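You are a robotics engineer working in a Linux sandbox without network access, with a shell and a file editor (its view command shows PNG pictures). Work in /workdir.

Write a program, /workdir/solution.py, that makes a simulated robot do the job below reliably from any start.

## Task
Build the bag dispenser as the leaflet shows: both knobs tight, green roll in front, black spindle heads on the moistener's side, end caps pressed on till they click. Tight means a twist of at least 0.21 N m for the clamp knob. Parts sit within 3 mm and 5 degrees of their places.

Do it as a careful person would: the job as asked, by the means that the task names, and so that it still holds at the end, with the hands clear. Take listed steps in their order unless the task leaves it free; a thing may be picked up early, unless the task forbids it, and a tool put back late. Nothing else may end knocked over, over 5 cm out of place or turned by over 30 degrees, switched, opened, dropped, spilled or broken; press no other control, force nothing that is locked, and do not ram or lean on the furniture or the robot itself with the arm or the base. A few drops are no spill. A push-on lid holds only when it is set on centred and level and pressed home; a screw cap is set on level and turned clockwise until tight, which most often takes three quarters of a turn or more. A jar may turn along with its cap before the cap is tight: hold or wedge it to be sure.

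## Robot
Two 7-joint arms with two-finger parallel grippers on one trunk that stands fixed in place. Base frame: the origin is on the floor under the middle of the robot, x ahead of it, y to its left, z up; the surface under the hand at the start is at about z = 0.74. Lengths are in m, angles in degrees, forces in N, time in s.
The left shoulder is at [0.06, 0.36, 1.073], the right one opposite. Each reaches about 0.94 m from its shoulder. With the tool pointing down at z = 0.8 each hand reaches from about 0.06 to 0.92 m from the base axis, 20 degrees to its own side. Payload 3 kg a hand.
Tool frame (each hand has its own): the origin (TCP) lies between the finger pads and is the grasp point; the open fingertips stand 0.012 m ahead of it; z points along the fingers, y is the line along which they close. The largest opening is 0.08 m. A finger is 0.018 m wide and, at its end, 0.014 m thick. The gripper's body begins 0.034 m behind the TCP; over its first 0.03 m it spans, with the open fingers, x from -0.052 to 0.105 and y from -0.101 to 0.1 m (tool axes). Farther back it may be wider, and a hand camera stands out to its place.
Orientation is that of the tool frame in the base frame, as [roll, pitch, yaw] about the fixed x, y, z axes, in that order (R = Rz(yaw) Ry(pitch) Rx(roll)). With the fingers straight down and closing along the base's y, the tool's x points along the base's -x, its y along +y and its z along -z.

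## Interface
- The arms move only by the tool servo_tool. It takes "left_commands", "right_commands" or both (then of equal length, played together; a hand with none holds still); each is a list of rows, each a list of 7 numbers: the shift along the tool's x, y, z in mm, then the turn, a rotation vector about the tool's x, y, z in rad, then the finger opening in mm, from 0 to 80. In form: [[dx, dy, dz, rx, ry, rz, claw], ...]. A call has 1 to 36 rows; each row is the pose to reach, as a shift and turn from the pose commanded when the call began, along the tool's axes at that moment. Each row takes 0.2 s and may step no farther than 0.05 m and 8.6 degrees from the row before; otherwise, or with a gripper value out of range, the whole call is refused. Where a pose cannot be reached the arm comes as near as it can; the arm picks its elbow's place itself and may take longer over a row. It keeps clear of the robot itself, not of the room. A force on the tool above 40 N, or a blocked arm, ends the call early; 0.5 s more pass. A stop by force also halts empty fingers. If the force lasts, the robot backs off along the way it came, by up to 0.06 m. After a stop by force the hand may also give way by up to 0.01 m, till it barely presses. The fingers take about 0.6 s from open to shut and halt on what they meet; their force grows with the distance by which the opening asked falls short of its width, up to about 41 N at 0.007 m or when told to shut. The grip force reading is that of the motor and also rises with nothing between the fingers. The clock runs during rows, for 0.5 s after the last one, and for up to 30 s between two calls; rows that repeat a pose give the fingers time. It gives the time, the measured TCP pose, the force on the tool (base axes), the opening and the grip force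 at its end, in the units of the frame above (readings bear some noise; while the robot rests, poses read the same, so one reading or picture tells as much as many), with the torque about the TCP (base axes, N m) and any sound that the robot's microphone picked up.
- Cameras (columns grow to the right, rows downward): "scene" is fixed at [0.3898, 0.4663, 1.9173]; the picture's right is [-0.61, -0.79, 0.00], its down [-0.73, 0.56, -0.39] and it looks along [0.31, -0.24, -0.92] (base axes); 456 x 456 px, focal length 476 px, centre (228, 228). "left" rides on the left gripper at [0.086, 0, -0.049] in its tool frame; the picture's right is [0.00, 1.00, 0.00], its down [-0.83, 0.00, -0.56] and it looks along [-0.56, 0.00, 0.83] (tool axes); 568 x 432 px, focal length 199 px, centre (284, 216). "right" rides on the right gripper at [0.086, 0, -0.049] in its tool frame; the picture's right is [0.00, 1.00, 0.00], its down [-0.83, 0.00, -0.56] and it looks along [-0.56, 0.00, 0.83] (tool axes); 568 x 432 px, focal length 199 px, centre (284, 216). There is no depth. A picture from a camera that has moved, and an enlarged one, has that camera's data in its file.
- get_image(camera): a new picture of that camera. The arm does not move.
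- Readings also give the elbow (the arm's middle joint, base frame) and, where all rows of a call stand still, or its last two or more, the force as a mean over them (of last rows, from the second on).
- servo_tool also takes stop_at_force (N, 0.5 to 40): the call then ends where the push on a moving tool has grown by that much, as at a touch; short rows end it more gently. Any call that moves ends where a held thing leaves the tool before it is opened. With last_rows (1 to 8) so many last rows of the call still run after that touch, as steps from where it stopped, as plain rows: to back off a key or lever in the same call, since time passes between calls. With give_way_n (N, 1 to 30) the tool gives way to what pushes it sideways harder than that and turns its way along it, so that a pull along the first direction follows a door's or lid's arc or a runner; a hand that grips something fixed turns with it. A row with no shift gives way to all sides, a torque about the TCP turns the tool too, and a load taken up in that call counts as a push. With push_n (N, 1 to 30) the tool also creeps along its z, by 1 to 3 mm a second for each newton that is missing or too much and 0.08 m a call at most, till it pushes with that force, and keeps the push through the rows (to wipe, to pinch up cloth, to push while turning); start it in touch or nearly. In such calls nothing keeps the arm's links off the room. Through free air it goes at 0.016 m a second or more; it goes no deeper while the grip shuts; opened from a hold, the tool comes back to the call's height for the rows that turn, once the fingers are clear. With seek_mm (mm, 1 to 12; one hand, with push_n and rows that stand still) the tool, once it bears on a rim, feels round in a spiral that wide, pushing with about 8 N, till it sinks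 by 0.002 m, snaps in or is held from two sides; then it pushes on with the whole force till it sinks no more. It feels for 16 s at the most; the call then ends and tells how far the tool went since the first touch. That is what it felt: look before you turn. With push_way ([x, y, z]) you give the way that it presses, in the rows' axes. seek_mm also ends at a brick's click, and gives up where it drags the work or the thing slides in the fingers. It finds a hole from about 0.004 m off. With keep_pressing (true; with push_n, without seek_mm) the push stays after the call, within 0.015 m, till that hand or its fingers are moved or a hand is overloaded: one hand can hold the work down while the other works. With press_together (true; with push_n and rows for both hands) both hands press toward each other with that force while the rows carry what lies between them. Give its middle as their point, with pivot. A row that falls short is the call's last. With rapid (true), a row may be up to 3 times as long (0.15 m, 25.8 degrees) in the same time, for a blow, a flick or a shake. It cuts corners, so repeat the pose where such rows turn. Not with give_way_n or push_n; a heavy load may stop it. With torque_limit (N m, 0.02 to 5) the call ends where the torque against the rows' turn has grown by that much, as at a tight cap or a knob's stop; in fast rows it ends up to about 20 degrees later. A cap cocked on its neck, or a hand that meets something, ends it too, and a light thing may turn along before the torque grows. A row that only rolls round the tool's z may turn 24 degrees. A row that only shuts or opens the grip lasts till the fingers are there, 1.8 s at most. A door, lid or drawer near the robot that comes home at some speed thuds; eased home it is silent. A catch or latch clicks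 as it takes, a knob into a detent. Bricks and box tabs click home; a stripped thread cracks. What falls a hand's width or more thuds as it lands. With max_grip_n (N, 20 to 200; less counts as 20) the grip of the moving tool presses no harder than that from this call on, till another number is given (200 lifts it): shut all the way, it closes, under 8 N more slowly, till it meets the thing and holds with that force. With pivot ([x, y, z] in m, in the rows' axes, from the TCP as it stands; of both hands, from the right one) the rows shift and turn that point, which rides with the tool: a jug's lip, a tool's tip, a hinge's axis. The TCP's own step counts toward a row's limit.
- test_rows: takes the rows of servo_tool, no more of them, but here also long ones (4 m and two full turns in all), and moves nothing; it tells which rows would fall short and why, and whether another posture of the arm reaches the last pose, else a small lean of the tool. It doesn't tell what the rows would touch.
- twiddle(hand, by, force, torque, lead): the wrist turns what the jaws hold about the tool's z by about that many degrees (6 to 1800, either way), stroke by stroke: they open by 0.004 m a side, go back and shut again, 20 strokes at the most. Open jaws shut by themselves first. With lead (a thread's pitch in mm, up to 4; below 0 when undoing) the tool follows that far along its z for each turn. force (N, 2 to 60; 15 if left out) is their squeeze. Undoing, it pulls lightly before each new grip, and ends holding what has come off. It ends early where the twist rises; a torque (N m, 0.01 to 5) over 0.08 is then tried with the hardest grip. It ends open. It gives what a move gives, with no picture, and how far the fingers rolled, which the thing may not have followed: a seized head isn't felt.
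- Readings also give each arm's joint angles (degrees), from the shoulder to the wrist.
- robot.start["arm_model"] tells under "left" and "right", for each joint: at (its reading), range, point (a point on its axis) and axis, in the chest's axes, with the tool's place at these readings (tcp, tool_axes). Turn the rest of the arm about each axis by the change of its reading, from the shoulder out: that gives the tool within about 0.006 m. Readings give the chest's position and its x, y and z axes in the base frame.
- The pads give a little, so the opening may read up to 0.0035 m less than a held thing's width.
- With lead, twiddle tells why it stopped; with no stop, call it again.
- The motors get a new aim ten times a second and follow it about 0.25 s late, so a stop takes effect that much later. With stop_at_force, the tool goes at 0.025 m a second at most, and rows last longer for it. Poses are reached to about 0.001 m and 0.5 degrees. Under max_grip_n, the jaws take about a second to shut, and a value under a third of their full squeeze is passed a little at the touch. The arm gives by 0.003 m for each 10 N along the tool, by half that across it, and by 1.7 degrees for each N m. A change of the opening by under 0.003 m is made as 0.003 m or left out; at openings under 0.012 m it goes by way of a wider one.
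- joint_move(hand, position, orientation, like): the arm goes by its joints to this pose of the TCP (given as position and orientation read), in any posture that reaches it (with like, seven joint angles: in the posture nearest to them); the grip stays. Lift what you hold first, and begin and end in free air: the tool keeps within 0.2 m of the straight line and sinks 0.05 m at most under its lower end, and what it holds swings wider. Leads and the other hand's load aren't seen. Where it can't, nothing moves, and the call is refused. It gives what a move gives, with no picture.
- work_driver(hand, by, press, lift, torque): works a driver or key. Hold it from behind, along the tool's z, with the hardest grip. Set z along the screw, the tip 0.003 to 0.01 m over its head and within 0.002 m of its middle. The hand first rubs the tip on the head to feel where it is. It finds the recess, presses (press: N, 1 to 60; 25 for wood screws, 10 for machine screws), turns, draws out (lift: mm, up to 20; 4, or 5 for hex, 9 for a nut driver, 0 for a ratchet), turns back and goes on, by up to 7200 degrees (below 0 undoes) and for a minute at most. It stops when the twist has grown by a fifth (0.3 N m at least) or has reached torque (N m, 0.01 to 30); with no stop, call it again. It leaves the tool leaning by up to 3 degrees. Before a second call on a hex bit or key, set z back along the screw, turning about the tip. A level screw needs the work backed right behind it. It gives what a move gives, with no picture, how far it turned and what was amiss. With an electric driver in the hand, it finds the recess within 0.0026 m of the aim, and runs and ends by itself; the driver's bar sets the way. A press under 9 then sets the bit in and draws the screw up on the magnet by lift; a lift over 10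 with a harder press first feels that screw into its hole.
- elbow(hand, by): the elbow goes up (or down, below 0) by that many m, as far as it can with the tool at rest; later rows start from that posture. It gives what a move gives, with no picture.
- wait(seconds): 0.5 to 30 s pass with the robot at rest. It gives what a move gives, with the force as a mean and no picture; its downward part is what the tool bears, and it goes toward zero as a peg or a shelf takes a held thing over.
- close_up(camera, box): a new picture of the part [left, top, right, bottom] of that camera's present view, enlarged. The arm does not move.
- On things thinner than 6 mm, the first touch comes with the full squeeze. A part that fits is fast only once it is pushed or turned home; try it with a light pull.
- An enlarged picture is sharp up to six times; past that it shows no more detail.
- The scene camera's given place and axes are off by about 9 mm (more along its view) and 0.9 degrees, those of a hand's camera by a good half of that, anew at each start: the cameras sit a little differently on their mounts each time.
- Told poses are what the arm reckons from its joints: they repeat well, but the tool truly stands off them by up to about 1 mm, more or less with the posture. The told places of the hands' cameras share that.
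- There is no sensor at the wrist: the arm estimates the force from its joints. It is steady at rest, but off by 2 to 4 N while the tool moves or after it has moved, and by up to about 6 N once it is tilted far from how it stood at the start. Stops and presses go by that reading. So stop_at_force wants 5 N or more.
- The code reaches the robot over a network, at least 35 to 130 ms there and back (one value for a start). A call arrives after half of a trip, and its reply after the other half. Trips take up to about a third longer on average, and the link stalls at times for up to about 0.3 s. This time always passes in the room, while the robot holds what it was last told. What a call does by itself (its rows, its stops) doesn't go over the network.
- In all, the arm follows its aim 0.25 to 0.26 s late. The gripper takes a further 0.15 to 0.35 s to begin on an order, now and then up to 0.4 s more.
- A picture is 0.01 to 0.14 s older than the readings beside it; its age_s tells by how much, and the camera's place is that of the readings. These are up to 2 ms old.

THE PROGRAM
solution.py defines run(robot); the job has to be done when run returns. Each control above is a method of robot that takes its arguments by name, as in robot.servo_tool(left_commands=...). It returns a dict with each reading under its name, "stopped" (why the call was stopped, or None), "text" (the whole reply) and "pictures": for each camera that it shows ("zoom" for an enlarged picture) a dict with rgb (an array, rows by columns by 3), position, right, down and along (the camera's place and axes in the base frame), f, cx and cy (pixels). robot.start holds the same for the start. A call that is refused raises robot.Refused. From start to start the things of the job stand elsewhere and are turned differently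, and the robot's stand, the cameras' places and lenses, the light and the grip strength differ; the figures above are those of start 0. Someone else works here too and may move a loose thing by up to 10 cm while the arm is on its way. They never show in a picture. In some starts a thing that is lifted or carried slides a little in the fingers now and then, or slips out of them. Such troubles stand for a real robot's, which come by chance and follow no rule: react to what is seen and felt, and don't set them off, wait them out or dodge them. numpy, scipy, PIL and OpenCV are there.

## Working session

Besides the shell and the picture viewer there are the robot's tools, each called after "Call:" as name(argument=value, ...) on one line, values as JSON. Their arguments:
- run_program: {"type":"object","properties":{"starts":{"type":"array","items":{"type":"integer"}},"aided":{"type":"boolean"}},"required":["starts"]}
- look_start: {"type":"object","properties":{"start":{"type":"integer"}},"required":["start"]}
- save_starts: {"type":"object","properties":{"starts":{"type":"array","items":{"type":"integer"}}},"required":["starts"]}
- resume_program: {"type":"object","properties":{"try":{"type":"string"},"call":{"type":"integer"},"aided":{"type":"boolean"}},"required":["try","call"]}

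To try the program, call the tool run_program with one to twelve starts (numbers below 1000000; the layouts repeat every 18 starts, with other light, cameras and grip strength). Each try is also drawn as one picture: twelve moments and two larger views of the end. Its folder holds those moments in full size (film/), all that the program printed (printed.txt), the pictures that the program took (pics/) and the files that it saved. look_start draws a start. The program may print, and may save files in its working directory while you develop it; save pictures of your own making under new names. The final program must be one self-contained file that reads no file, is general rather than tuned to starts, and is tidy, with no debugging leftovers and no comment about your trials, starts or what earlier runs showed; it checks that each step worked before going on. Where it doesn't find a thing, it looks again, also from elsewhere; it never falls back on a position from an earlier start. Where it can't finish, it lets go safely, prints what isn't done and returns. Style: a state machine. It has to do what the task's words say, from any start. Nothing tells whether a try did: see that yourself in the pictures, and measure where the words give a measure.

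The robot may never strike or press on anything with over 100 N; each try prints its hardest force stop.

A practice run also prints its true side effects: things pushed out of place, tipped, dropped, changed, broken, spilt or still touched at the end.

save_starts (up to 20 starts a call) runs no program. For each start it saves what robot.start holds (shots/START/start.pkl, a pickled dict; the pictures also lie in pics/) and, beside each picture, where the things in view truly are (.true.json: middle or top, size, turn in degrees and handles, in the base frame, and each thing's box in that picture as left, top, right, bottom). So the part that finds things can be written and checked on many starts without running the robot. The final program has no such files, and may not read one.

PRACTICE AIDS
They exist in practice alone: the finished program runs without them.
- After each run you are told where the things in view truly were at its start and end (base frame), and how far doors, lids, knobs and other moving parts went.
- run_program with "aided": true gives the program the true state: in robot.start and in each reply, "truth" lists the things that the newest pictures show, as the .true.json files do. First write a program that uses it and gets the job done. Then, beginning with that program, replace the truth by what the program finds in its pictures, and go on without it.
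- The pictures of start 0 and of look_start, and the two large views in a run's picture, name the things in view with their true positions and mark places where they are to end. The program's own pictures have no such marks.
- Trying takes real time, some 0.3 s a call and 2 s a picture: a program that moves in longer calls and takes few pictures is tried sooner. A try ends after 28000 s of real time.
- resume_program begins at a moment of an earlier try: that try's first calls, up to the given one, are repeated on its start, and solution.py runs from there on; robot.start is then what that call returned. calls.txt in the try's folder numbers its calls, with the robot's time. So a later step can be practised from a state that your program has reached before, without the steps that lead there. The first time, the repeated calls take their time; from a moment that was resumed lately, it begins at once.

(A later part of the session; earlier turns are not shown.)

```bash
cd /workdir && cat src/c_vision.py
```

```text
# ---------------------------------------------------------------- things

class Kind:
    def __init__(self, name, shape, *rests, falls=()):
        """Rests are the usual ways to lie and falls those after a drop: axes, height over the table, and turns to be tried."""
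        self.name, self.shape = name, shape
        self.rests, self.falls = ([(frame((0, 0, lift * MM - (shape.cloud @ axes[2]).min()), axes), yaws)
                                   for axes, lift, yaws in ways] for ways in (rests, falls))


def tipped(axis, yaws, *angles):
    return [(rot(axis, angle), 0, yaws) for angle in angles]


LEVEL = np.eye(3)
ALL_ROUND, HALF_ROUND, CLOCK, NO_TURN = range(0, 360, 6), range(0, 180, 10), range(0, 360, 30), (0,)
PLATE_FALLS = tipped(X, ALL_ROUND, 90, 72, 108, 50, 130)
BASE = Kind("base", draw_base(), (LEVEL, 0, ALL_ROUND))
CHEEK = Kind("cheek", draw_cheek(), (LEVEL, 0, ALL_ROUND), falls=tipped(Y, ALL_ROUND, -97.4, 128.7))
KNOB = Kind("knob", draw_knob(), (LEVEL, 0, NO_TURN), falls=tipped(Y, CLOCK, 72.5, 90) + tipped(Y, NO_TURN, 180))
SPINDLE = Kind("spindle", draw_spindle(), (rot(Y, 2.3), 0, ALL_ROUND), (LEVEL, 14.3, ALL_ROUND), falls=tipped(Y, ALL_ROUND, 14, -12))
RED_ROLL = Kind("red roll", draw_roll("red"), (LEVEL, 0, HALF_ROUND), falls=tipped(Y, NO_TURN, 90))
GREEN_ROLL = Kind("green roll", draw_roll("green"), (LEVEL, 0, HALF_ROUND), falls=tipped(Y, NO_TURN, 90))
CAP = Kind("end cap", draw_cap(), (LEVEL, -0.4, CLOCK), falls=tipped(Y, NO_TURN, 90, -90))
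TONGUE = Kind("tongue bar", draw_tongue(), (LEVEL, 0, HALF_ROUND), falls=PLATE_FALLS)
NOTICE = Kind("notice plate", draw_plate([(78, 75)], 5), (LEVEL, 0, HALF_ROUND), falls=PLATE_FALLS)
MOISTENER = Kind("moistener", draw_moistener(), (LEVEL, 0, NO_TURN), falls=tipped(Y, CLOCK, 90) + tipped(Y, NO_TURN, 180))
REST = Kind("spindle rest", draw_rest(False), (LEVEL, 0, HALF_ROUND[:9]), (LEVEL, 0, HALF_ROUND[9:]))
FULL_REST = Kind("spindle rest", draw_rest(True), (LEVEL, 0, ALL_ROUND))
BLOCK = Kind("plate block", draw_block(False), (LEVEL, 0, HALF_ROUND))
FULL_BLOCK = Kind("plate block", draw_block(True), (LEVEL, 0, ALL_ROUND))
LEAFLET = Kind("leaflet", draw_leaflet(), (rot(Y, 30), 0, range(-30, 31, 3)))


class Part:
    def __init__(self, kind, pose):
        self.kind, self.shape, self.pose = kind, kind.shape, pose
        self.holder = None
        self.riders = []
        self.support = 0.0
        self.doubted = self.fast = False

    @property
    def middle(self):
        return apply(self.pose, self.shape.middle)

    def move_to(self, pose):
        """Takes along the parts that sit on this one."""
        for rider in self.riders:
            rider.pose = pose @ inv(self.pose) @ rider.pose
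        self.pose = pose

    def hides(self, points, eye):
        back = inv(self.pose)
        return self.shape.hides(apply(back, points), apply(back, eye), -0.75 * MM)

    def overlaps(self, other):
        if {self.kind, other.kind} in ({REST, SPINDLE}, {BLOCK, NOTICE}, {BLOCK, TONGUE}):
            return False
        return (np.linalg.norm(self.middle - other.middle) < 0.008
                or clearance(self.shape, self.pose, other.shape, other.pose) < -2 * MM)

    def turned(self, axes):
        """The pose with other axes and the same middle."""
        return frame(self.middle - axes @ self.shape.middle, axes)

    def lying(self, rest, turn=0.0):
        """The pose in a rest on the table that is most like the present one, or turned from that."""
        change = self.pose[:3, :3] @ rest[:3, :3].T
        pose = self.turned(rot(Z, heading(change[:2, 0] + (change[1, 1], -change[0, 1])) + turn) @ rest[:3, :3])
        return shifted(pose, (TABLE + rest[2, 3] - pose[2, 3]) * Z)


# ---------------------------------------------------------------- pictures

OPPONENT = np.array([[0.577, 0.577, 0.577], [1.06, -1.06, 0], [0.61, 0.61, -1.22]], np.float32)
PLAIN = {"grey", "black", "plain"}
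SHEENS = {"wood": ("table", 0.7), "green": ("grey", 0.5), "black": ("grey", 0.6)}
CELL = 0.004
AREA = ((0.46, -0.56), (1.12, 0.76))


class View:
    """One picture of a hand camera, with the pose of the tool that took it."""

    def __init__(self, arm, picture):
        self.arm, self.tool, self.hand = arm, arm.pose, draw_hand(round(arm.opening / MM), False)
        self.focal, self.centre = picture["f"], np.array([picture["cx"], picture["cy"]]) - 0.5
        self.rgb = np.asarray(picture["rgb"])

    @property
    def camera(self):
        return self.tool @ self.arm.mount

    def shades(self):
        return cv2.GaussianBlur(self.rgb.astype(np.float32) @ OPPONENT.T, (0, 0), 0.7)

    @property
    def tones(self):
        return np.log(cv2.GaussianBlur(self.rgb.astype(np.float32), (0, 0), 0.5) + 3)

    def masks(self):
        """Where each colour shows, judged against the table's own tone."""
        tones = self.tones - self.arm.table_tone
        red, yellow, light = tones[..., 0] - tones[..., 1], tones[..., 1] - tones[..., 2], tones.mean(2)
        green, blue = (red < -0.3) & (yellow > -0.05), (red < -0.3) & (yellow < -0.33)
        plain = (red + yellow < -0.14 - 0.4 * (light + 0.45).clip(-0.4, 0)) & ~green & ~blue
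        return {"green": green, "blue": blue, "grey": plain & (light > -0.3), "black": plain & (light < -0.3), "plain": plain,
                "red": (red > 0.3) & (yellow < 0.35 * red + 0.05),
                "orange": (red > -0.02) & (red < 0.7) & (yellow > 0.5 - 0.5 * light),
                "wood": (red > -0.08) & (red < 0.45) & (yellow > 0.11) & (yellow < 0.5 - 0.5 * light),
                "yellow": (red > -0.25) & (red < 0.1) & (yellow > 0.3) & (light > -0.2),
                "table": (np.abs(red) < 0.1) & (np.abs(yellow) < 0.15)}

    def mask(self, colours):
        return np.any([self.masks[colour] for colour in colours], axis=0).astype(np.float32)

    def past_hand(self):
        """The pixels that look past the hand."""
        height, width = self.rgb.shape[:2]
        pixels = np.stack(np.meshgrid(np.arange(2, width, 4), np.arange(2, height, 4)), axis=-1)
        far = apply(self.arm.mount, np.insert((pixels.reshape(-1, 2) - self.centre) / self.focal, 2, 1, axis=1))
        blocked = self.hand.hides(far, self.arm.mount[:3, 3], 3 * MM).reshape(pixels.shape[:2])
        return cv2.resize(blocked.astype(np.uint8), (width, height), interpolation=cv2.INTER_NEAREST) == 0

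    def covered_by(self, things):
        """The pixels in which some things appear."""
        covered = np.zeros(self.rgb.shape[:2], np.uint8)
        for thing in things:
            for solid in thing.shape.solids:
                pixels, local, _ = self.project(apply(thing.pose, solid.cloud()))
                pixels = pixels[local[:, 2] != 1].clip(-5000, 5000).astype(np.int32)
                if len(pixels):
                    cv2.fillConvexPoly(covered, cv2.convexHull(pixels), 1)
        return cv2.dilate(covered, np.ones((5, 5), np.uint8)) > 0

    def project(self, points):
        """Pixels of points, the points in the camera's frame, and which of them lie within the picture."""
        local = apply(inv(self.camera), points)
        ahead = local[:, 2] > 0.02
        local[~ahead, 2] = 1
        pixels = self.focal * local[:, :2] / local[:, 2:] + self.centre
        return pixels, local, ahead & ((pixels > 3) & (pixels < np.array(self.rgb.shape[1::-1]) - 4)).all(1)

    def shows(self, points, things):
        """The same, without the points that the hand or a thing hides."""
        pixels, local, seen = self.project(points)
        seen[seen] = ~self.hand.hides(apply(inv(self.tool), points[seen]), self.arm.mount[:3, 3], 1.5 * MM)
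        for thing in things:
            seen[seen] = ~thing.hides(points[seen], self.camera[:3, 3])
        return pixels, local, seen


def sample(image, pixels):
    pixels = pixels.astype(np.float32)
    return cv2.remap(image, pixels[..., 0], pixels[..., 1], cv2.INTER_LINEAR, borderMode=cv2.BORDER_REPLICATE)


def pick(image, pixels):
    columns, rows = np.round(pixels).astype(int).T
    return image[rows, columns]


def table_tone(views):
    points = np.stack(np.meshgrid(np.arange(0.6, 0.9, 0.01), np.arange(-0.4, 0.5, 0.01), [TABLE]), -1).reshape(-1, 3)
    found = []
    for view in views:
        pixels, _, seen = view.shows(points, [])
        found.append(pick(view.tones, pixels[seen]))
    return np.median(np.vstack(found), axis=0)


# ---------------------------------------------------------------- measuring by edges

ON_TABLE = np.array([0.01, 0.01, 0, 0, 0, 0.15])
IN_HAND = np.array([0.003, 0.002, 0.003, 0.015, 0.1, 0.015])
AS_SEEN = np.array([0.002, 0.002, 0.001, 0.004, 0.004, 0.015])
ASTRAY = np.array([0.002, 0.002, 0.003, 0.01, 0.01, 0.015])
ANY_WAY = np.array([0.004, 0.004, 0.004, 0.06, 0.06, 0.06])
TUMBLED = np.array([0.01, 0.01, 0.008, 0.15, 0.15, 0.15])
MOUNT_PLAY = np.array([0.005, 0.005, 0.005, 0.01, 0.01, 0.01])
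ROUGH, FINE = (6, 5, 4, 3, 2, 1.5), (2.5, 2, 1.4, 1, 0.7, 0.5)
WIDE = (12, 9) + ROUGH


def nearest_edges(view, pixels, normals, spread, paint, outline):
    """Offset and strength of the likeliest edge along each normal; an outline should have its paint inside."""
    reach = int(min(40, 2.5 * spread.max())) + 1
    steps = np.arange(-reach - 2, reach + 3)
    along = pixels[:, None] + steps[:, None] * normals[:, None]
    sideways = (normals[:, ::-1] * (-1.5, 1.5))[:, None]
    profile = sum(sample(view.shades, along + k * sideways) for k in (-1, 0, 1)) / 3
    slope = np.linalg.norm(profile[:, 2:] - profile[:, :-2], axis=2)
    before, middle, after = slope[:, :-2], slope[:, 1:-1], slope[:, 2:]
    strength = (middle >= before) * (middle > after) * (middle > 3.5) * middle ** 2 / (middle ** 2 + 60)
    inside = sample(paint, along)
    strength[outline] *= 0.35 + 0.65 * (inside[:, :-4] - inside[:, 4:]).clip(0)[outline]
    best = (strength * np.exp(-0.5 * (steps[2:-2] / spread[:, None]) ** 2)).argmax(1)
    a, b, c, strength = (values[np.arange(len(best)), best] for values in (before, middle, after, strength))
    return steps[2:-2][best] + 0.5 * (a - c) / np.minimum(a - 2 * b + c, -1e-6), strength


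def edge_readings(view, part, things, spread):
    """A part's visible edge points, the pixels per metre by which they move, and where the picture has them."""
    points, tangents, outward = part.shape.seen_from(apply(inv(part.pose), view.camera[:3, 3]))
    points = apply(part.pose, points)
    pixels, local, seen = view.shows(points, things)
    if seen.sum() < 4:
        return None
    into_camera = view.camera[:3, :3].T @ part.pose[:3, :3]
    local, outward = local[seen], outward[seen] @ into_camera.T
    plane = np.cross(local, tangents[seen] @ into_camera.T)
    plane *= np.where((plane * outward).sum(1) < 0, -1, 1)[:, None] / (np.hypot(*plane[:, :2].T)[:, None] + 1e-12)
    scale = view.focal / local[:, 2]
    spread = np.maximum(spread * MM * scale, 1.0)
    paint = view.mask(part.shape.colours)
    offsets, strength = nearest_edges(view, pixels[seen], plane[:, :2], spread, paint, outward.any(1))
    return points[seen], plane * scale[:, None] @ view.camera[:3, :3].T, offsets, strength, spread


def leverage(handle, points, gradients):
    """How the offsets change with a small twist in the frame of handle."""
    gradients = gradients @ handle[:3, :3]
    return np.c_[gradients, np.cross(apply(inv(handle), points), gradients)]


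def fit(parts, views, things, spreads=FINE, play=ON_TABLE, arms=()):
    """Moves the parts, and the camera mounts of the arms given, until drawn and pictured edges agree."""
    members = [(k, member) for k, part in enumerate(parts) for member in (part, *part.riders)]
    things = list(dict.fromkeys([member for _, member in members] + list(things)))
    plays = np.concatenate([IN_HAND if part.holder else play for part in parts] + [MOUNT_PLAY] * len(arms))
    moved, owners, hits = np.zeros(len(plays)), np.zeros(0), np.zeros(0)
    for spread in spreads:
        handles = [part.holder.pose if part.holder else frame(part.middle) for part in parts]
        blocks = []
        for view, (number, (k, member)) in itertools.product(views, enumerate(members)):
            readings = edge_readings(view, member, things, spread)
            if readings:
                rows = np.zeros((len(readings[0]), len(parts) + len(arms), 6))
                rows[:, k] = leverage(handles[k], *readings[:2])
                if view.arm in arms:
                    rows[:, len(parts) + arms.index(view.arm)] = -leverage(view.camera, *readings[:2])
                blocks.append((rows.reshape(len(rows), -1) * plays, *readings[2:], np.full(len(rows), number)))
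        if not blocks:
            break
        rows, offsets, strength, widths, owners = map(np.concatenate, zip(*blocks))
        step = np.zeros(len(plays))
        for _ in range(6):
            misses = 2 * (offsets - rows @ step) / widths
            weights = 0.4 * strength / (1 + misses ** 2) ** 2 / np.maximum(widths, 1.4) ** 2
            step = np.linalg.solve((rows.T * weights) @ rows + np.eye(len(step)), rows.T @ (weights * offsets) - moved)
        moved += step
        hits = (np.abs(misses) < 1.6) * np.minimum(strength / 0.3, 1)
        twists = [twist(values) for values in (step * plays).reshape(-1, 6)]
        for part, handle, change in zip(parts, handles, twists):
            part.move_to(handle @ change @ inv(handle) @ part.pose)
        for arm, change in zip(arms, twists[len(parts):]):
            arm.mount = arm.mount @ change
    for number, (_, member) in enumerate(members):
        own = owners == number
        member.support = hits[own].sum() / (own.sum() + 10) * painted(member, views, things)
    for part in parts:
        part.support = max(member.support for member in (part, *part.riders))


def fit_best(part, poses, views, things, spreads, play, lead=0.0):
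    """Fits a part from each of some poses, and leaves it where the pictures support it best; the first may have a lead."""
    trials = []
    for pose in poses:
        part.move_to(pose)
        fit([part], views, things, spreads, play)
        trials.append((part.support, part.pose))
    part.support, pose = max(trials, key=lambda trial: trial[0] + lead * (trial is trials[0]))
    part.move_to(pose)
    if len(trials) > 1: log('   trials', part.kind.name, np.array([t[0] for t in trials]))  # DEV


def painted(part, views, things):
    """The share of a part's visible body that has the right colour.

    Of a plate only the top counts, as its sides mirror the table. What shines has another colour, which counts in part.
    """
    shape, others, found = part.shape, [thing for thing in things if thing is not part], []
    for solid, view in itertools.product(shape.solids, views):
        if solid.colour:
            points = solid.top(part.pose[2, :3]) if solid.colour == "plain" else solid.cloud()
            points = 0.7 * points + 0.3 * points.mean(0)
            pixels, _, seen = view.shows(apply(part.pose, points), others)
            rays = apply(inv(part.pose), view.camera[:3, 3]) - points
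            for cover in shape.solids:
                if cover is not solid and (cover.colour != solid.colour or cover.colour == "plain"):
                    seen &= ~cover.cuts(points, rays, -0.2 * MM)
            alike = solid.colour in PLAIN and len(PLAIN & set(shape.colours)) > 1
            sheen, share = SHEENS.get(solid.colour, (solid.colour, 0))
            found.extend(np.maximum(pick(view.masks["plain" if alike else solid.colour], pixels[seen]), share * pick(view.masks[sheen], pixels[seen])))
    return np.mean(found) if found else 0.0


# ---------------------------------------------------------------- finding by colour

TableTop = collections.namedtuple("TableTop", "front right left")


def footprints(things):
    """For each cell of the table, the distance to the nearest of the things."""
    free = np.ones(np.ceil(np.diff(AREA, axis=0)[0] / CELL).astype(int) + (60, 0), np.uint8)
    for thing in things:
        for solid in thing.shape.solids:
            cells = np.round((apply(thing.pose, solid.cloud())[:, :2] - AREA[0]) / CELL).astype(np.int32)
            cv2.fillConvexPoly(free, cv2.convexHull(cells[:, ::-1].copy()), 0)
    return cv2.distanceTransform(free, cv2.DIST_L2, 5) * CELL


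class Overview:
    """Several views thrown onto level planes over the table, where things are looked for by their colours.

    Once things are known, it does not count where one of them, or the floor, shows in the colour looked for.
    """

    def __init__(self, views, top=None, known=()):
        self.views, self.known = views, known
        self.grid = np.stack(np.meshgrid(*(np.arange(a, b, CELL) for a, b in zip(*AREA)), indexing="ij"), axis=-1)
        self.evidence, self.fresh = functools.cache(self.evidence), functools.cache(self.fresh)
        self.top = top or self.table_top()

    def fresh(self, view, colour):
        colours = PLAIN if colour in PLAIN else {colour}
        return view.masks[colour] & ~view.covered_by([thing for thing in self.known if colours & set(thing.shape.colours)])

    def evidence(self, colour, level):
        """For each cell at a level, the share of the views in which it has a colour."""
        points = np.insert(self.grid.reshape(-1, 2), 2, TABLE + level * CELL, axis=1)
        votes, looks = np.zeros((2, len(points)), np.float32)
        for view in self.views:
            pixels, local, seen = view.project(points)
            weights = pick(view.past_hand, pixels[seen]) * 0.09 / (local[seen] ** 2).sum(1)
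            if self.known and colour in PLAIN:
                eye = view.camera[:3, 3]
                weights *= self.over_table(eye + (points[seen] - eye) * (eye[2] - TABLE) / (eye[2] - points[0, 2]), 0.005)
            votes[seen] += weights * pick(self.fresh(view, colour), pixels[seen])
            looks[seen] += weights
        return (votes / (looks + 0.1)).reshape(self.grid.shape[:2])

    def over_table(self, points, inset):
        x, y = points[..., 0], points[..., 1]
        return (x > self.top.front + inset) & (y > self.top.right + inset) & (y < self.top.left - inset)

    def table_top(self):
        xs, ys = self.grid[:, 0, 0], self.grid[0, :, 1]
        cover = self.evidence("table", 0)[:, np.abs(ys) < 0.3].mean(1)
        front = xs[np.argmax(cover > 0.6 * cover.max())]
        sides = ys[self.evidence("table", 0)[xs > front].mean(0) > 0.3]
        return TableTop(front, sides.min(), sides.max())

    def stencils(self, shape, rest):
        """Slices through a shape: each asks for its colour inside, and for none of it just outside."""
        span = int(np.linalg.norm(apply(rest, shape.cloud)[:, :2], axis=1).max() / CELL) + 5
        cells = np.mgrid[-span:span + 1, -span:span + 1].reshape(2, -1).T * CELL
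        for colour in shape.colours:
            heights = np.concatenate([apply(rest, solid.cloud())[:, 2] for solid in shape.solids if solid.colour == colour])
            levels = [0.68] if colour == "plain" else [0.04, 0.45, 0.85] if np.ptp(heights) > 0.025 else [0.5]
            beside = np.inf
            for height in heights.min() + np.ptp(heights) * np.array(levels):
                away = shape.distance(apply(inv(rest), np.insert(cells, 2, height, axis=1)), colour)
                beside = np.minimum(beside, away)
                inside, outside = away < 1.5 * MM, (beside > 3 * MM) & (beside < 12 * MM)
                stencil = (inside / inside.sum() - 0.6 * outside / outside.sum()) / len(levels) / len(shape.colours)
                yield self.evidence(colour, round(height / CELL)), stencil.reshape(2 * span + 1, -1).astype(np.float32)

    def peaks(self, shape, rest, yaws, count, allowed):
        stencils = list(self.stencils(shape, rest))
        size = len(stencils[0][1])
        best, best_yaw = np.zeros((2, *self.grid.shape[:2]), np.float32)
        for yaw in yaws:
            turn = cv2.getRotationMatrix2D((size // 2, size // 2), yaw, 1)
            score = sum(cv2.filter2D(evidence, -1, cv2.warpAffine(stencil, turn, (size, size)), borderType=cv2.BORDER_REPLICATE)
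                        for evidence, stencil in stencils)
            best_yaw[score > best], best = yaw, np.maximum(best, score)
        best[~allowed] = 0
        for _ in range(count):
            cell = np.unravel_index(best.argmax(), best.shape)
            if best[cell] > 0.1:
                yield best[cell], flat(*self.grid[cell], best_yaw[cell]) @ rest
            best[np.linalg.norm(self.grid - self.grid[cell], axis=2) < max(0.025, min(0.05, shape.radius / 2))] = 0

    def bears(self, part, things):
        """Whether a part is over the table and rests on something."""
        gaps = [clearance(part.shape, part.pose, thing.shape, thing.pose) for thing in things]
        return self.over_table(part.middle, 0.0) and -0.005 < min([part.shape.height(part.pose)] + gaps) < 0.004

    def find(self, kind, count, things, hints=(), lift=None):
        """The likeliest parts of a kind that stand clear of the things already known.

        With a lift, they may have fallen in any way, onto something of about that height. Hints are poses to try too.
        """
        allowed = self.over_table(self.grid - (0.1, 0), 0.2) if kind is LEAFLET else self.over_table(self.grid, 0.0)
        if not lift:
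            allowed &= footprints([thing for thing in things if lift is None or thing.kind not in (BASE, REST)])[:len(allowed)] > 0
        rests = kind.rests if lift is None else [(shifted(rest, lift * Z), yaws) for rest, yaws in kind.rests + kind.falls]
        peaks = [peak for rest, yaws in rests for peak in self.peaks(kind.shape, rest, yaws, count + 4, allowed)]
        peaks = sorted(peaks, key=lambda peak: -peak[0])[:4 * count + 6]
        if kind in (BASE, FULL_BLOCK):
            peaks += [(0.9 * score, pose @ drawn(0, 0, 0, 180)) for score, pose in peaks]
        guesses = [(score, Part(kind, pose)) for score, pose in peaks + [(peaks[0][0] if peaks else 1, hint) for hint in hints]]
        for _, guess in guesses:
            fit([guess], self.views, things, ROUGH, ON_TABLE if lift is None else TUMBLED)
        if globals().get('SHOW'): print(kind.name[-5:], [(round(float(s), 2), round(float(g.support), 2)) for s, g in sorted(guesses, key=lambda o: -o[0] * o[1].support)[:count + 1]], end=' ')  # DEV
        found = []
        for _, guess in sorted(guesses, key=lambda option: -option[0] * option[1].support):
            if (guess.support > 0.15 and (lift is None or self.bears(guess, things))
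                    and not any(guess.overlaps(thing) for thing in things + found)):
                found.append(guess)
        return found[:count]
```

```bash
cd /workdir && cat src/e_world.py
```

```text
# ---------------------------------------------------------------- the parts' places on the base

KNOB_SEAT, THREAD = BASE_TOP + FOOT_TOP, 7.0
AXIS, HEAD_END, CAP_END, CAP_SNAP = BASE_TOP + HOLE[1], 85.0, 87.0, 2.3
SKEW = -0.9  # how far a cheek can turn on its pins
MOISTENER_PLACE = drawn(*RING, BASE_TOP)


def cheek_place(side, skew=0.0):
    return drawn(side * PIN, 0, BASE_TOP, 90 - 90 * side + skew) @ drawn(WALL - PIN, 0, 0)


def knob_place(side):
    return drawn(side * STUD, 0, KNOB_SEAT)


def roll_place(y):
    return drawn(0, y, AXIS - 4)


def spindle_place(y):
    return drawn(HEAD_END - 20, y, AXIS, 180)


def cap_place(y):
    return drawn(10 - CAP_END, y, AXIS - 0.7)


def plate_place(side):
    return drawn(-side * NOTCH * math.radians(SKEW), side * NOTCH, BASE_TOP + NOTCH_FLOOR - LAP, SKEW * (1 - PIN / WALL))


ROLLS = ((RED_ROLL, HOLE[0]), (GREEN_ROLL, -HOLE[0]))
PLATES = ((NOTICE, 1), (TONGUE, -1))
PLACES = ([(kind, place(side)) for kind, place in ((CHEEK, cheek_place), (KNOB, knob_place)) for side in (1, -1)]
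          + [entry for roll, y in ROLLS for entry in ((roll, roll_place(y)), (SPINDLE, spindle_place(y)), (CAP, cap_place(y)))]
          + [(kind, plate_place(side)) for kind, side in PLATES] + [(MOISTENER, MOISTENER_PLACE)])
LAID_IN = (CHEEK, NOTICE, TONGUE, MOISTENER)
WAYS_IN = {KNOB: Z * THREAD, CAP: X * -5.0, SPINDLE: X * -6.0}


# ---------------------------------------------------------------- the table and what stands on it

STOCK = ((BASE, 1), (LEAFLET, 1), (CHEEK, 2), (RED_ROLL, 1), (GREEN_ROLL, 1), (FULL_REST, 1), (FULL_BLOCK, 1),
         (MOISTENER, 1), (KNOB, 2), (CAP, 2))
MOVABLES = ((CHEEK, 2), (RED_ROLL, 1), (GREEN_ROLL, 1), (MOISTENER, 1), (REST, 1), (SPINDLE, 2), (KNOB, 2), (CAP, 2),
            (NOTICE, 1), (TONGUE, 1))
SLOTS = {NOTICE: drawn(0, SLOT, SLOT_FLOOR), TONGUE: drawn(0, -SLOT, SLOT_FLOOR)}
SURVEY = ((0.66, 0.46, 0), (0.74, 0.38, 140), (0.72, 0.20, 20), (0.66, 0.06, 75))
SURVEY_MIDDLE, SURVEY_HEIGHT = 0.1, 0.98
SURE, LIKELY = 0.3, 0.22  # the support that a part needs when it is searched for, and where it is expected


def leanings(pose):
    """The poses that a plate may have in its slot."""
    return [pose @ frame(axes=rot(X, angle)) for angle in np.arange(-10, 11, 2.5)]


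class World:
    """What is known of the things on the table, and how the hands get about between them."""

    def __init__(self, robot):
        self.left, self.right = self.arms = [Arm(robot, name) for name in HANDS]
        self.left.other, self.right.other = self.right, self.left
        self.things, self.tried = [], collections.Counter()
        self.base = self.block = self.top = None

    def all_of(self, kind):
        return [thing for thing in self.things if thing.kind is kind]

    def loose(self, kind):
        return [thing for thing in self.all_of(kind) if thing not in self.base.riders]

    def offset(self, part, place):
        """By how much a part is off its place, along the axes of the base."""
        return (inv(self.base.pose) @ part.pose)[:3, 3] - place[:3, 3]

    def fitted(self, kind, place):
        return next((part for part in self.base.riders
                     if part.kind is kind and np.linalg.norm(self.offset(part, place)) < 0.012), None)

    def mount(self, part, place):
        if part.holder:
            part.holder.let_go()
        part.pose, part.doubted = self.base.pose @ place, False
        self.base.riders.append(part)
        self.tried.clear()

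    def tour(self, shift=0.0):
        """Pictures of the whole table from both hands."""
        views = []
        self.park(self.right)
        for arm in (self.right, self.left):
            self.park(arm.other)
            for x, aside, turn in SURVEY:
                place = (x - shift, SURVEY_MIDDLE + arm.side * (aside + shift), SURVEY_HEIGHT)
                self.travel(arm, posture(place, -turn * arm.side))
                views.append(arm.look())
        return views

    def take_stock(self, views):
        """Finds every thing and the true places of the cameras; gives the kinds that were not all found."""
        for arm in self.arms:
            arm.mount, arm.table_tone = MOUNT, table_tone([view for view in views if view.arm is arm])
        fit(Overview(views).find(BASE, 1, []), views, [], (8, 6, 5, 4, 3, 2, 2), arms=self.arms)
        overview = Overview(views)
        self.top, self.things = overview.top, []
        for kind, count in STOCK:
            self.things += overview.find(kind, count, self.things)
        missing = [kind for kind, count in STOCK if len(self.all_of(kind)) < count]
        if not missing:
            self.calibrate(views)
            self.base = self.all_of(BASE)[0]
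            self.unpack(*self.all_of(FULL_REST), *self.all_of(FULL_BLOCK))
        return missing

    def calibrate(self, views):
        """Fits all parts and both cameras' mounts together, until the mounts stay where they are."""
        parts = [thing for thing in self.things if thing.kind is not LEAFLET]
        for spreads in [ROUGH] + 4 * [ROUGH[3:]]:
            before = [arm.mount for arm in self.arms]
            fit(parts, views, self.things, spreads, arms=self.arms)
            if max(gap(mount, arm.mount)[0] for mount, arm in zip(before, self.arms)) < 0.1 * MM:
                break

    def unpack(self, rest, block):
        """Tells apart the holders and what they hold."""
        self.block = Part(BLOCK, block.pose)
        self.block.riders = [Part(kind, block.pose @ slot) for kind, slot in SLOTS.items()]
        self.things = [thing for thing in self.things if thing not in (rest, block)] + [self.block, *self.block.riders]
        self.things += [Part(REST, rest.pose)] + [Part(SPINDLE, rest.pose @ drawn(*cradle)) for cradle in CRADLES]

    def retake_stock(self, views):
        """Looks whether the things are still where they were, and searches for the others; gives the kinds not found."""
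        overview, carriers = Overview(views, self.top), (self.base, self.block)
        for carrier in carriers:
            carrier.riders = [rider for rider in carrier.riders if not rider.doubted]
        carried = [thing for carrier in carriers for thing in (carrier, *carrier.riders)]
        others = [thing for thing in self.things if thing not in carried and thing.kind is not LEAFLET]
        self.things = self.all_of(LEAFLET) + carried
        missing = [carrier.kind for carrier in carriers if not self.follow(carrier, overview)]
        for thing in others:
            before = thing.pose
            fit([thing], views, self.things + [other for other in others if not other.doubted])
            if not thing.doubted and thing.support >= SURE and gap(before, thing.pose)[0] < 0.005:
                self.things.append(thing)
        for (kind, place), thing in itertools.product(PLACES, others):
            if thing.kind is kind and thing not in self.things and not self.fitted(kind, place):
                self.reclaim(thing, place, views)
        for kind, count in MOVABLES:
            if not self.search(views, kind, count, [thing.pose for thing in others if thing.kind is kind]):
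                missing.append(kind)
        return missing

    def follow(self, carrier, overview):
        """Finds the base or the block where it was, or where it has been moved to."""
        before, others = carrier.pose, [thing for thing in self.things if thing is not carrier and thing not in carrier.riders]
        kind = FULL_BLOCK if carrier is self.block and len(carrier.riders) > 1 else carrier.kind
        poses = [min(guess.pose, guess.pose @ drawn(0, 0, 0, 180), key=lambda pose: gap(before, pose)[1])
                 for guess in overview.find(kind, 1, others)]
        rings = [[shifted(before, reach * way) for way in circle(Z, count)] for reach, count in ((0.03, 4), (0.07, 8))]
        for starts, spreads in (([before] + poses, ROUGH), *((ring, (20, 16) + WIDE) for ring in rings)):
            fit_best(carrier, starts, overview.views, others, spreads, ON_TABLE)
            fit([carrier], overview.views, others, ROUGH, ON_TABLE)
            if np.mean([member.support for member in (carrier, *carrier.riders)]) >= SURE:
                return True
        carrier.move_to(before)
        return False

    def reclaim(self, part, place, views):
        """Looks whether a missing part is in a place on the base, or on its way into it, and then counts it as mounted."""
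        before, way = part.pose, WAYS_IN.get(part.kind)
        places = [place] if way is None else [place @ drawn(*share * way) for share in np.linspace(0, 1, 8)]
        poses = [self.base.pose @ place for place in places]
        fit_best(part, poses[::3], views, self.things, FINE, ASTRAY)
        if part.support >= SURE / 2:
            views = self.look_round(part)
            fit([self.base], views, self.things + [part], FINE, AS_SEEN)
            fit_best(part, poses, views, self.things, ROUGH[3:] + FINE[2:], ASTRAY)
            place = min(places, key=lambda place: np.linalg.norm(self.offset(part, place)))
            log('   reclaim', part.kind.name, part.support, self.offset(part, place) / MM)  # DEV
            if part.support >= SURE and np.linalg.norm(self.offset(part, place)) < (2.5 * MM if part.kind in LAID_IN else 5 * MM):
                self.things.append(part)
                return self.mount(part, place)
        part.pose = before

    def search(self, views, kind, count, hints):
        """Makes up the number of a kind, from the table upward; tells whether all are found."""
        hints = hints + leanings(self.block.pose @ SLOTS[kind])[::2] if kind in SLOTS else hints
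        overview = Overview(views, self.top, list(self.things))
        for lift in (0.0, 0.02, 0.05, 0.09):
            short = count - len(self.all_of(kind))
            for guess in overview.find(kind, short + 1, self.things, hints, lift) if short else ():
                if len(self.all_of(kind)) < count and self.examine(guess):
                    self.things.append(guess)
            hints = []
        return len(self.all_of(kind)) == count

    def examine(self, part):
        """Finds out from close by how a part lies; tells whether it is there."""
        views, ways, pose = self.look_round(part), part.kind.rests + part.kind.falls, part.pose
        if part.shape.radius < 0.04:
            poses = [part.turned(rot(Z, yaw) @ rest[:3, :3]) for rest, yaws in ways for yaw in yaws]
        elif part.kind is CHEEK:
            poses = [pose @ frame(axes=rot(Y, angle)) for angle in (0, 15, -15)]
        else:
            poses = [part.turned(pose[:3, :3] @ rot(X, angle)) for angle in ((0, 8, -8, 180) if part.kind in SLOTS else (0,))]
        fit_best(part, poses, views, self.things, ROUGH[:4] + ROUGH + FINE[3:], TUMBLED)
        log('   examine', part.kind.name, round(part.support, 2), P(part.pose))  # DEV
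        found = part.support >= SURE and not any(part.overlaps(thing) for thing in self.things)
        if found:
            self.settle(part, 2.5 * MM, 7)
        return found

    def settle(self, part, distance, angle):
        """Takes a part to be in its slot, or in one of its rests on the table, if it is nearly so."""
        if part.kind in SLOTS and self.in_slot(part):
            part.pose = flat(*part.pose[:2, 3], heading(part.pose[:3, 0]), TABLE + SLOT_FLOOR * MM)
            self.block.riders.append(part)
            return
        spot = min((part.lying(rest) for rest, _ in part.kind.rests + part.kind.falls), key=lambda spot: gap(part.pose, spot) @ np.array([2000, 1]))
        if np.all(np.array(gap(part.pose, spot)) < (distance, angle)):
            part.pose = spot

    def in_slot(self, plate):
        x, y, z = (inv(self.block.pose) @ plate.pose)[:3, 3] / MM
        return abs(x) < 6 and abs(abs(y) - SLOT) < 5 and abs(z - SLOT_FLOOR) < 4 and plate.pose[2, 2] > 0.96

    def distance(self, shape, pose, skip=()):
        """How far a shape at a pose keeps from every thing, up to FAR."""
        middle = apply(pose, shape.middle)
        return min([clearance(shape, pose, thing.shape, thing.pose) for thing in self.things if thing not in skip
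                    and np.linalg.norm(thing.middle - middle) < shape.radius + thing.shape.radius + FAR], default=FAR)

    def room(self, arm, tool, opening, skip=()):
        """How far a hand at a pose keeps from the things and the table."""
        hand = arm.hand(opening)
        return min(self.distance(hand, tool, skip), hand.height(tool) + 2 * MM)

    def room_laden(self, arm, tool):
        room = self.room(arm, tool, max(arm.opening, arm.claw * MM), [arm.load])
        if arm.load:
            pose = tool @ inv(arm.pose) @ arm.load.pose
            room = min(room, arm.load.shape.height(pose), self.distance(arm.load.shape, pose, [arm.load]))
        return room

    def travel(self, arm, goal, claw=None):
        """Takes a hand and its load to a pose, as high over the things between as it has to be, and gently when laden."""
        arm.claw = arm.claw if claw is None else min(claw, 80.0)
        ends = arm.pose, goal
        wanted = [min(0.012, self.room_laden(arm, end) - 1 * MM) for end in ends]
        for height in max(end[2, 3] for end in ends) + np.arange(0, 0.2, 0.02):
            up, over = (arm.drawn_in(shifted(end, (height - end[2, 3]) * Z)) for end in ends)
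            crossing = arm.between(up, over, 0.015, 6)
            needs = [min(0.012, *(room + np.linalg.norm(pose[:3, 3] - end[:3, 3]) / 4 for room, end in zip(wanted, ends)))
                     for pose in crossing]
            if all(self.room_laden(arm, pose) >= need for pose, need in zip(crossing, needs)):
                break
        corners = [pose for pose, end in ((up, arm.pose), (over, goal)) if gap(pose, end)[0] > 2 * MM]
        arm.move(*corners, goal, step=0.015 if arm.load else 0.03)

    def park(self, arm):
        goal = posture(PARKED * (1, arm.side, 1), 0)
        if gap(arm.pose, goal)[0] > 0.02:
            self.travel(arm, goal)
            arm.unwind()

    def visit(self, arm, goal, claw=None):
        """Travels, once the other hand is out of the way."""
        nearest = min(arm.side * (pose[1, 3] - arm.other.pose[1, 3]) for pose in (arm.pose, goal))
        if nearest < 0.36 and not arm.other.load:
            self.park(arm.other)
        self.travel(arm, goal, claw)

    def look_round(self, part):
        """Close pictures of a part from up to three sides."""
        options = []
        for arm, lean in itertools.product(self.arms, (0, 15, 30)):
            outward = unit((part.middle - arm.shoulder) * (1, 1, 0))
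            turns = arm.middle_turn(part.pose) + np.array([-110, 0, 110])
            tools = [[posture(part.middle, turn, lean * np.cross(outward, Z)) @ drawn(0, 0, -back - 0.6 * part.shape.radius / MM)
                      for back in (75, 105, 135, 165)] for turn in turns]
            tools = [next((tool for tool in row if arm.strain(tool) < 0.85 and self.room(arm, tool, 0.08) > 0.015), None) for row in tools]
            options.append((arm, [tool for tool in tools if tool is not None], lean / 100 + gap(frame(arm.shoulder), part.pose)[0]))
        arm, tools, _ = min(options, key=lambda option: option[2] - len(option[1]))
        views = []
        for tool in tools:
            self.visit(arm, tool, 80)
            views.append(arm.look(part.middle, 1.1 * part.shape.radius + 0.015))
        return views

    def measure(self, arm, part, spreads=ROUGH[2:] + FINE[2:], play=ON_TABLE):
        """Looks closely at a part from where the hand is; tells whether it is there.

        A plate leans either way in its slot, a cheek can swing in the fingers, and an end cap looks much alike
        from all sides, so each way is tried.
        """
        before, view = part.pose, arm.look(part.middle, 1.1 * part.shape.radius + 0.008)
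        slotted, poses = part in self.block.riders, [before]
        if slotted:
            play, poses = ANY_WAY, leanings(before)
        elif part.kind is CHEEK and part.holder:
            poses = [arm.pose @ frame(axes=rot(Y, angle)) @ inv(arm.pose) @ before for angle in (0, 6, -6)]
        elif part.kind is CAP and (abs(before[:3, 0] @ arm.pose[:3, 1]) < 0.5 if part.holder else upright(part)):
            axis, angles = (before[:3, 2], (0, 180)) if part.holder else (Z, CLOCK)
            poses = [part.turned(rot(axis, angle) @ before[:3, :3]) for angle in angles]
        fit_best(part, poses, [view], self.things, spreads, play, 0.1 if part.holder else 0.0)
        if slotted:
            part.pose = flat(*part.pose[:2, 3], heading(part.pose[:3, 0]), before[2, 3])
        if part.support < LIKELY:
            part.move_to(before)
        return part.support >= LIKELY
```

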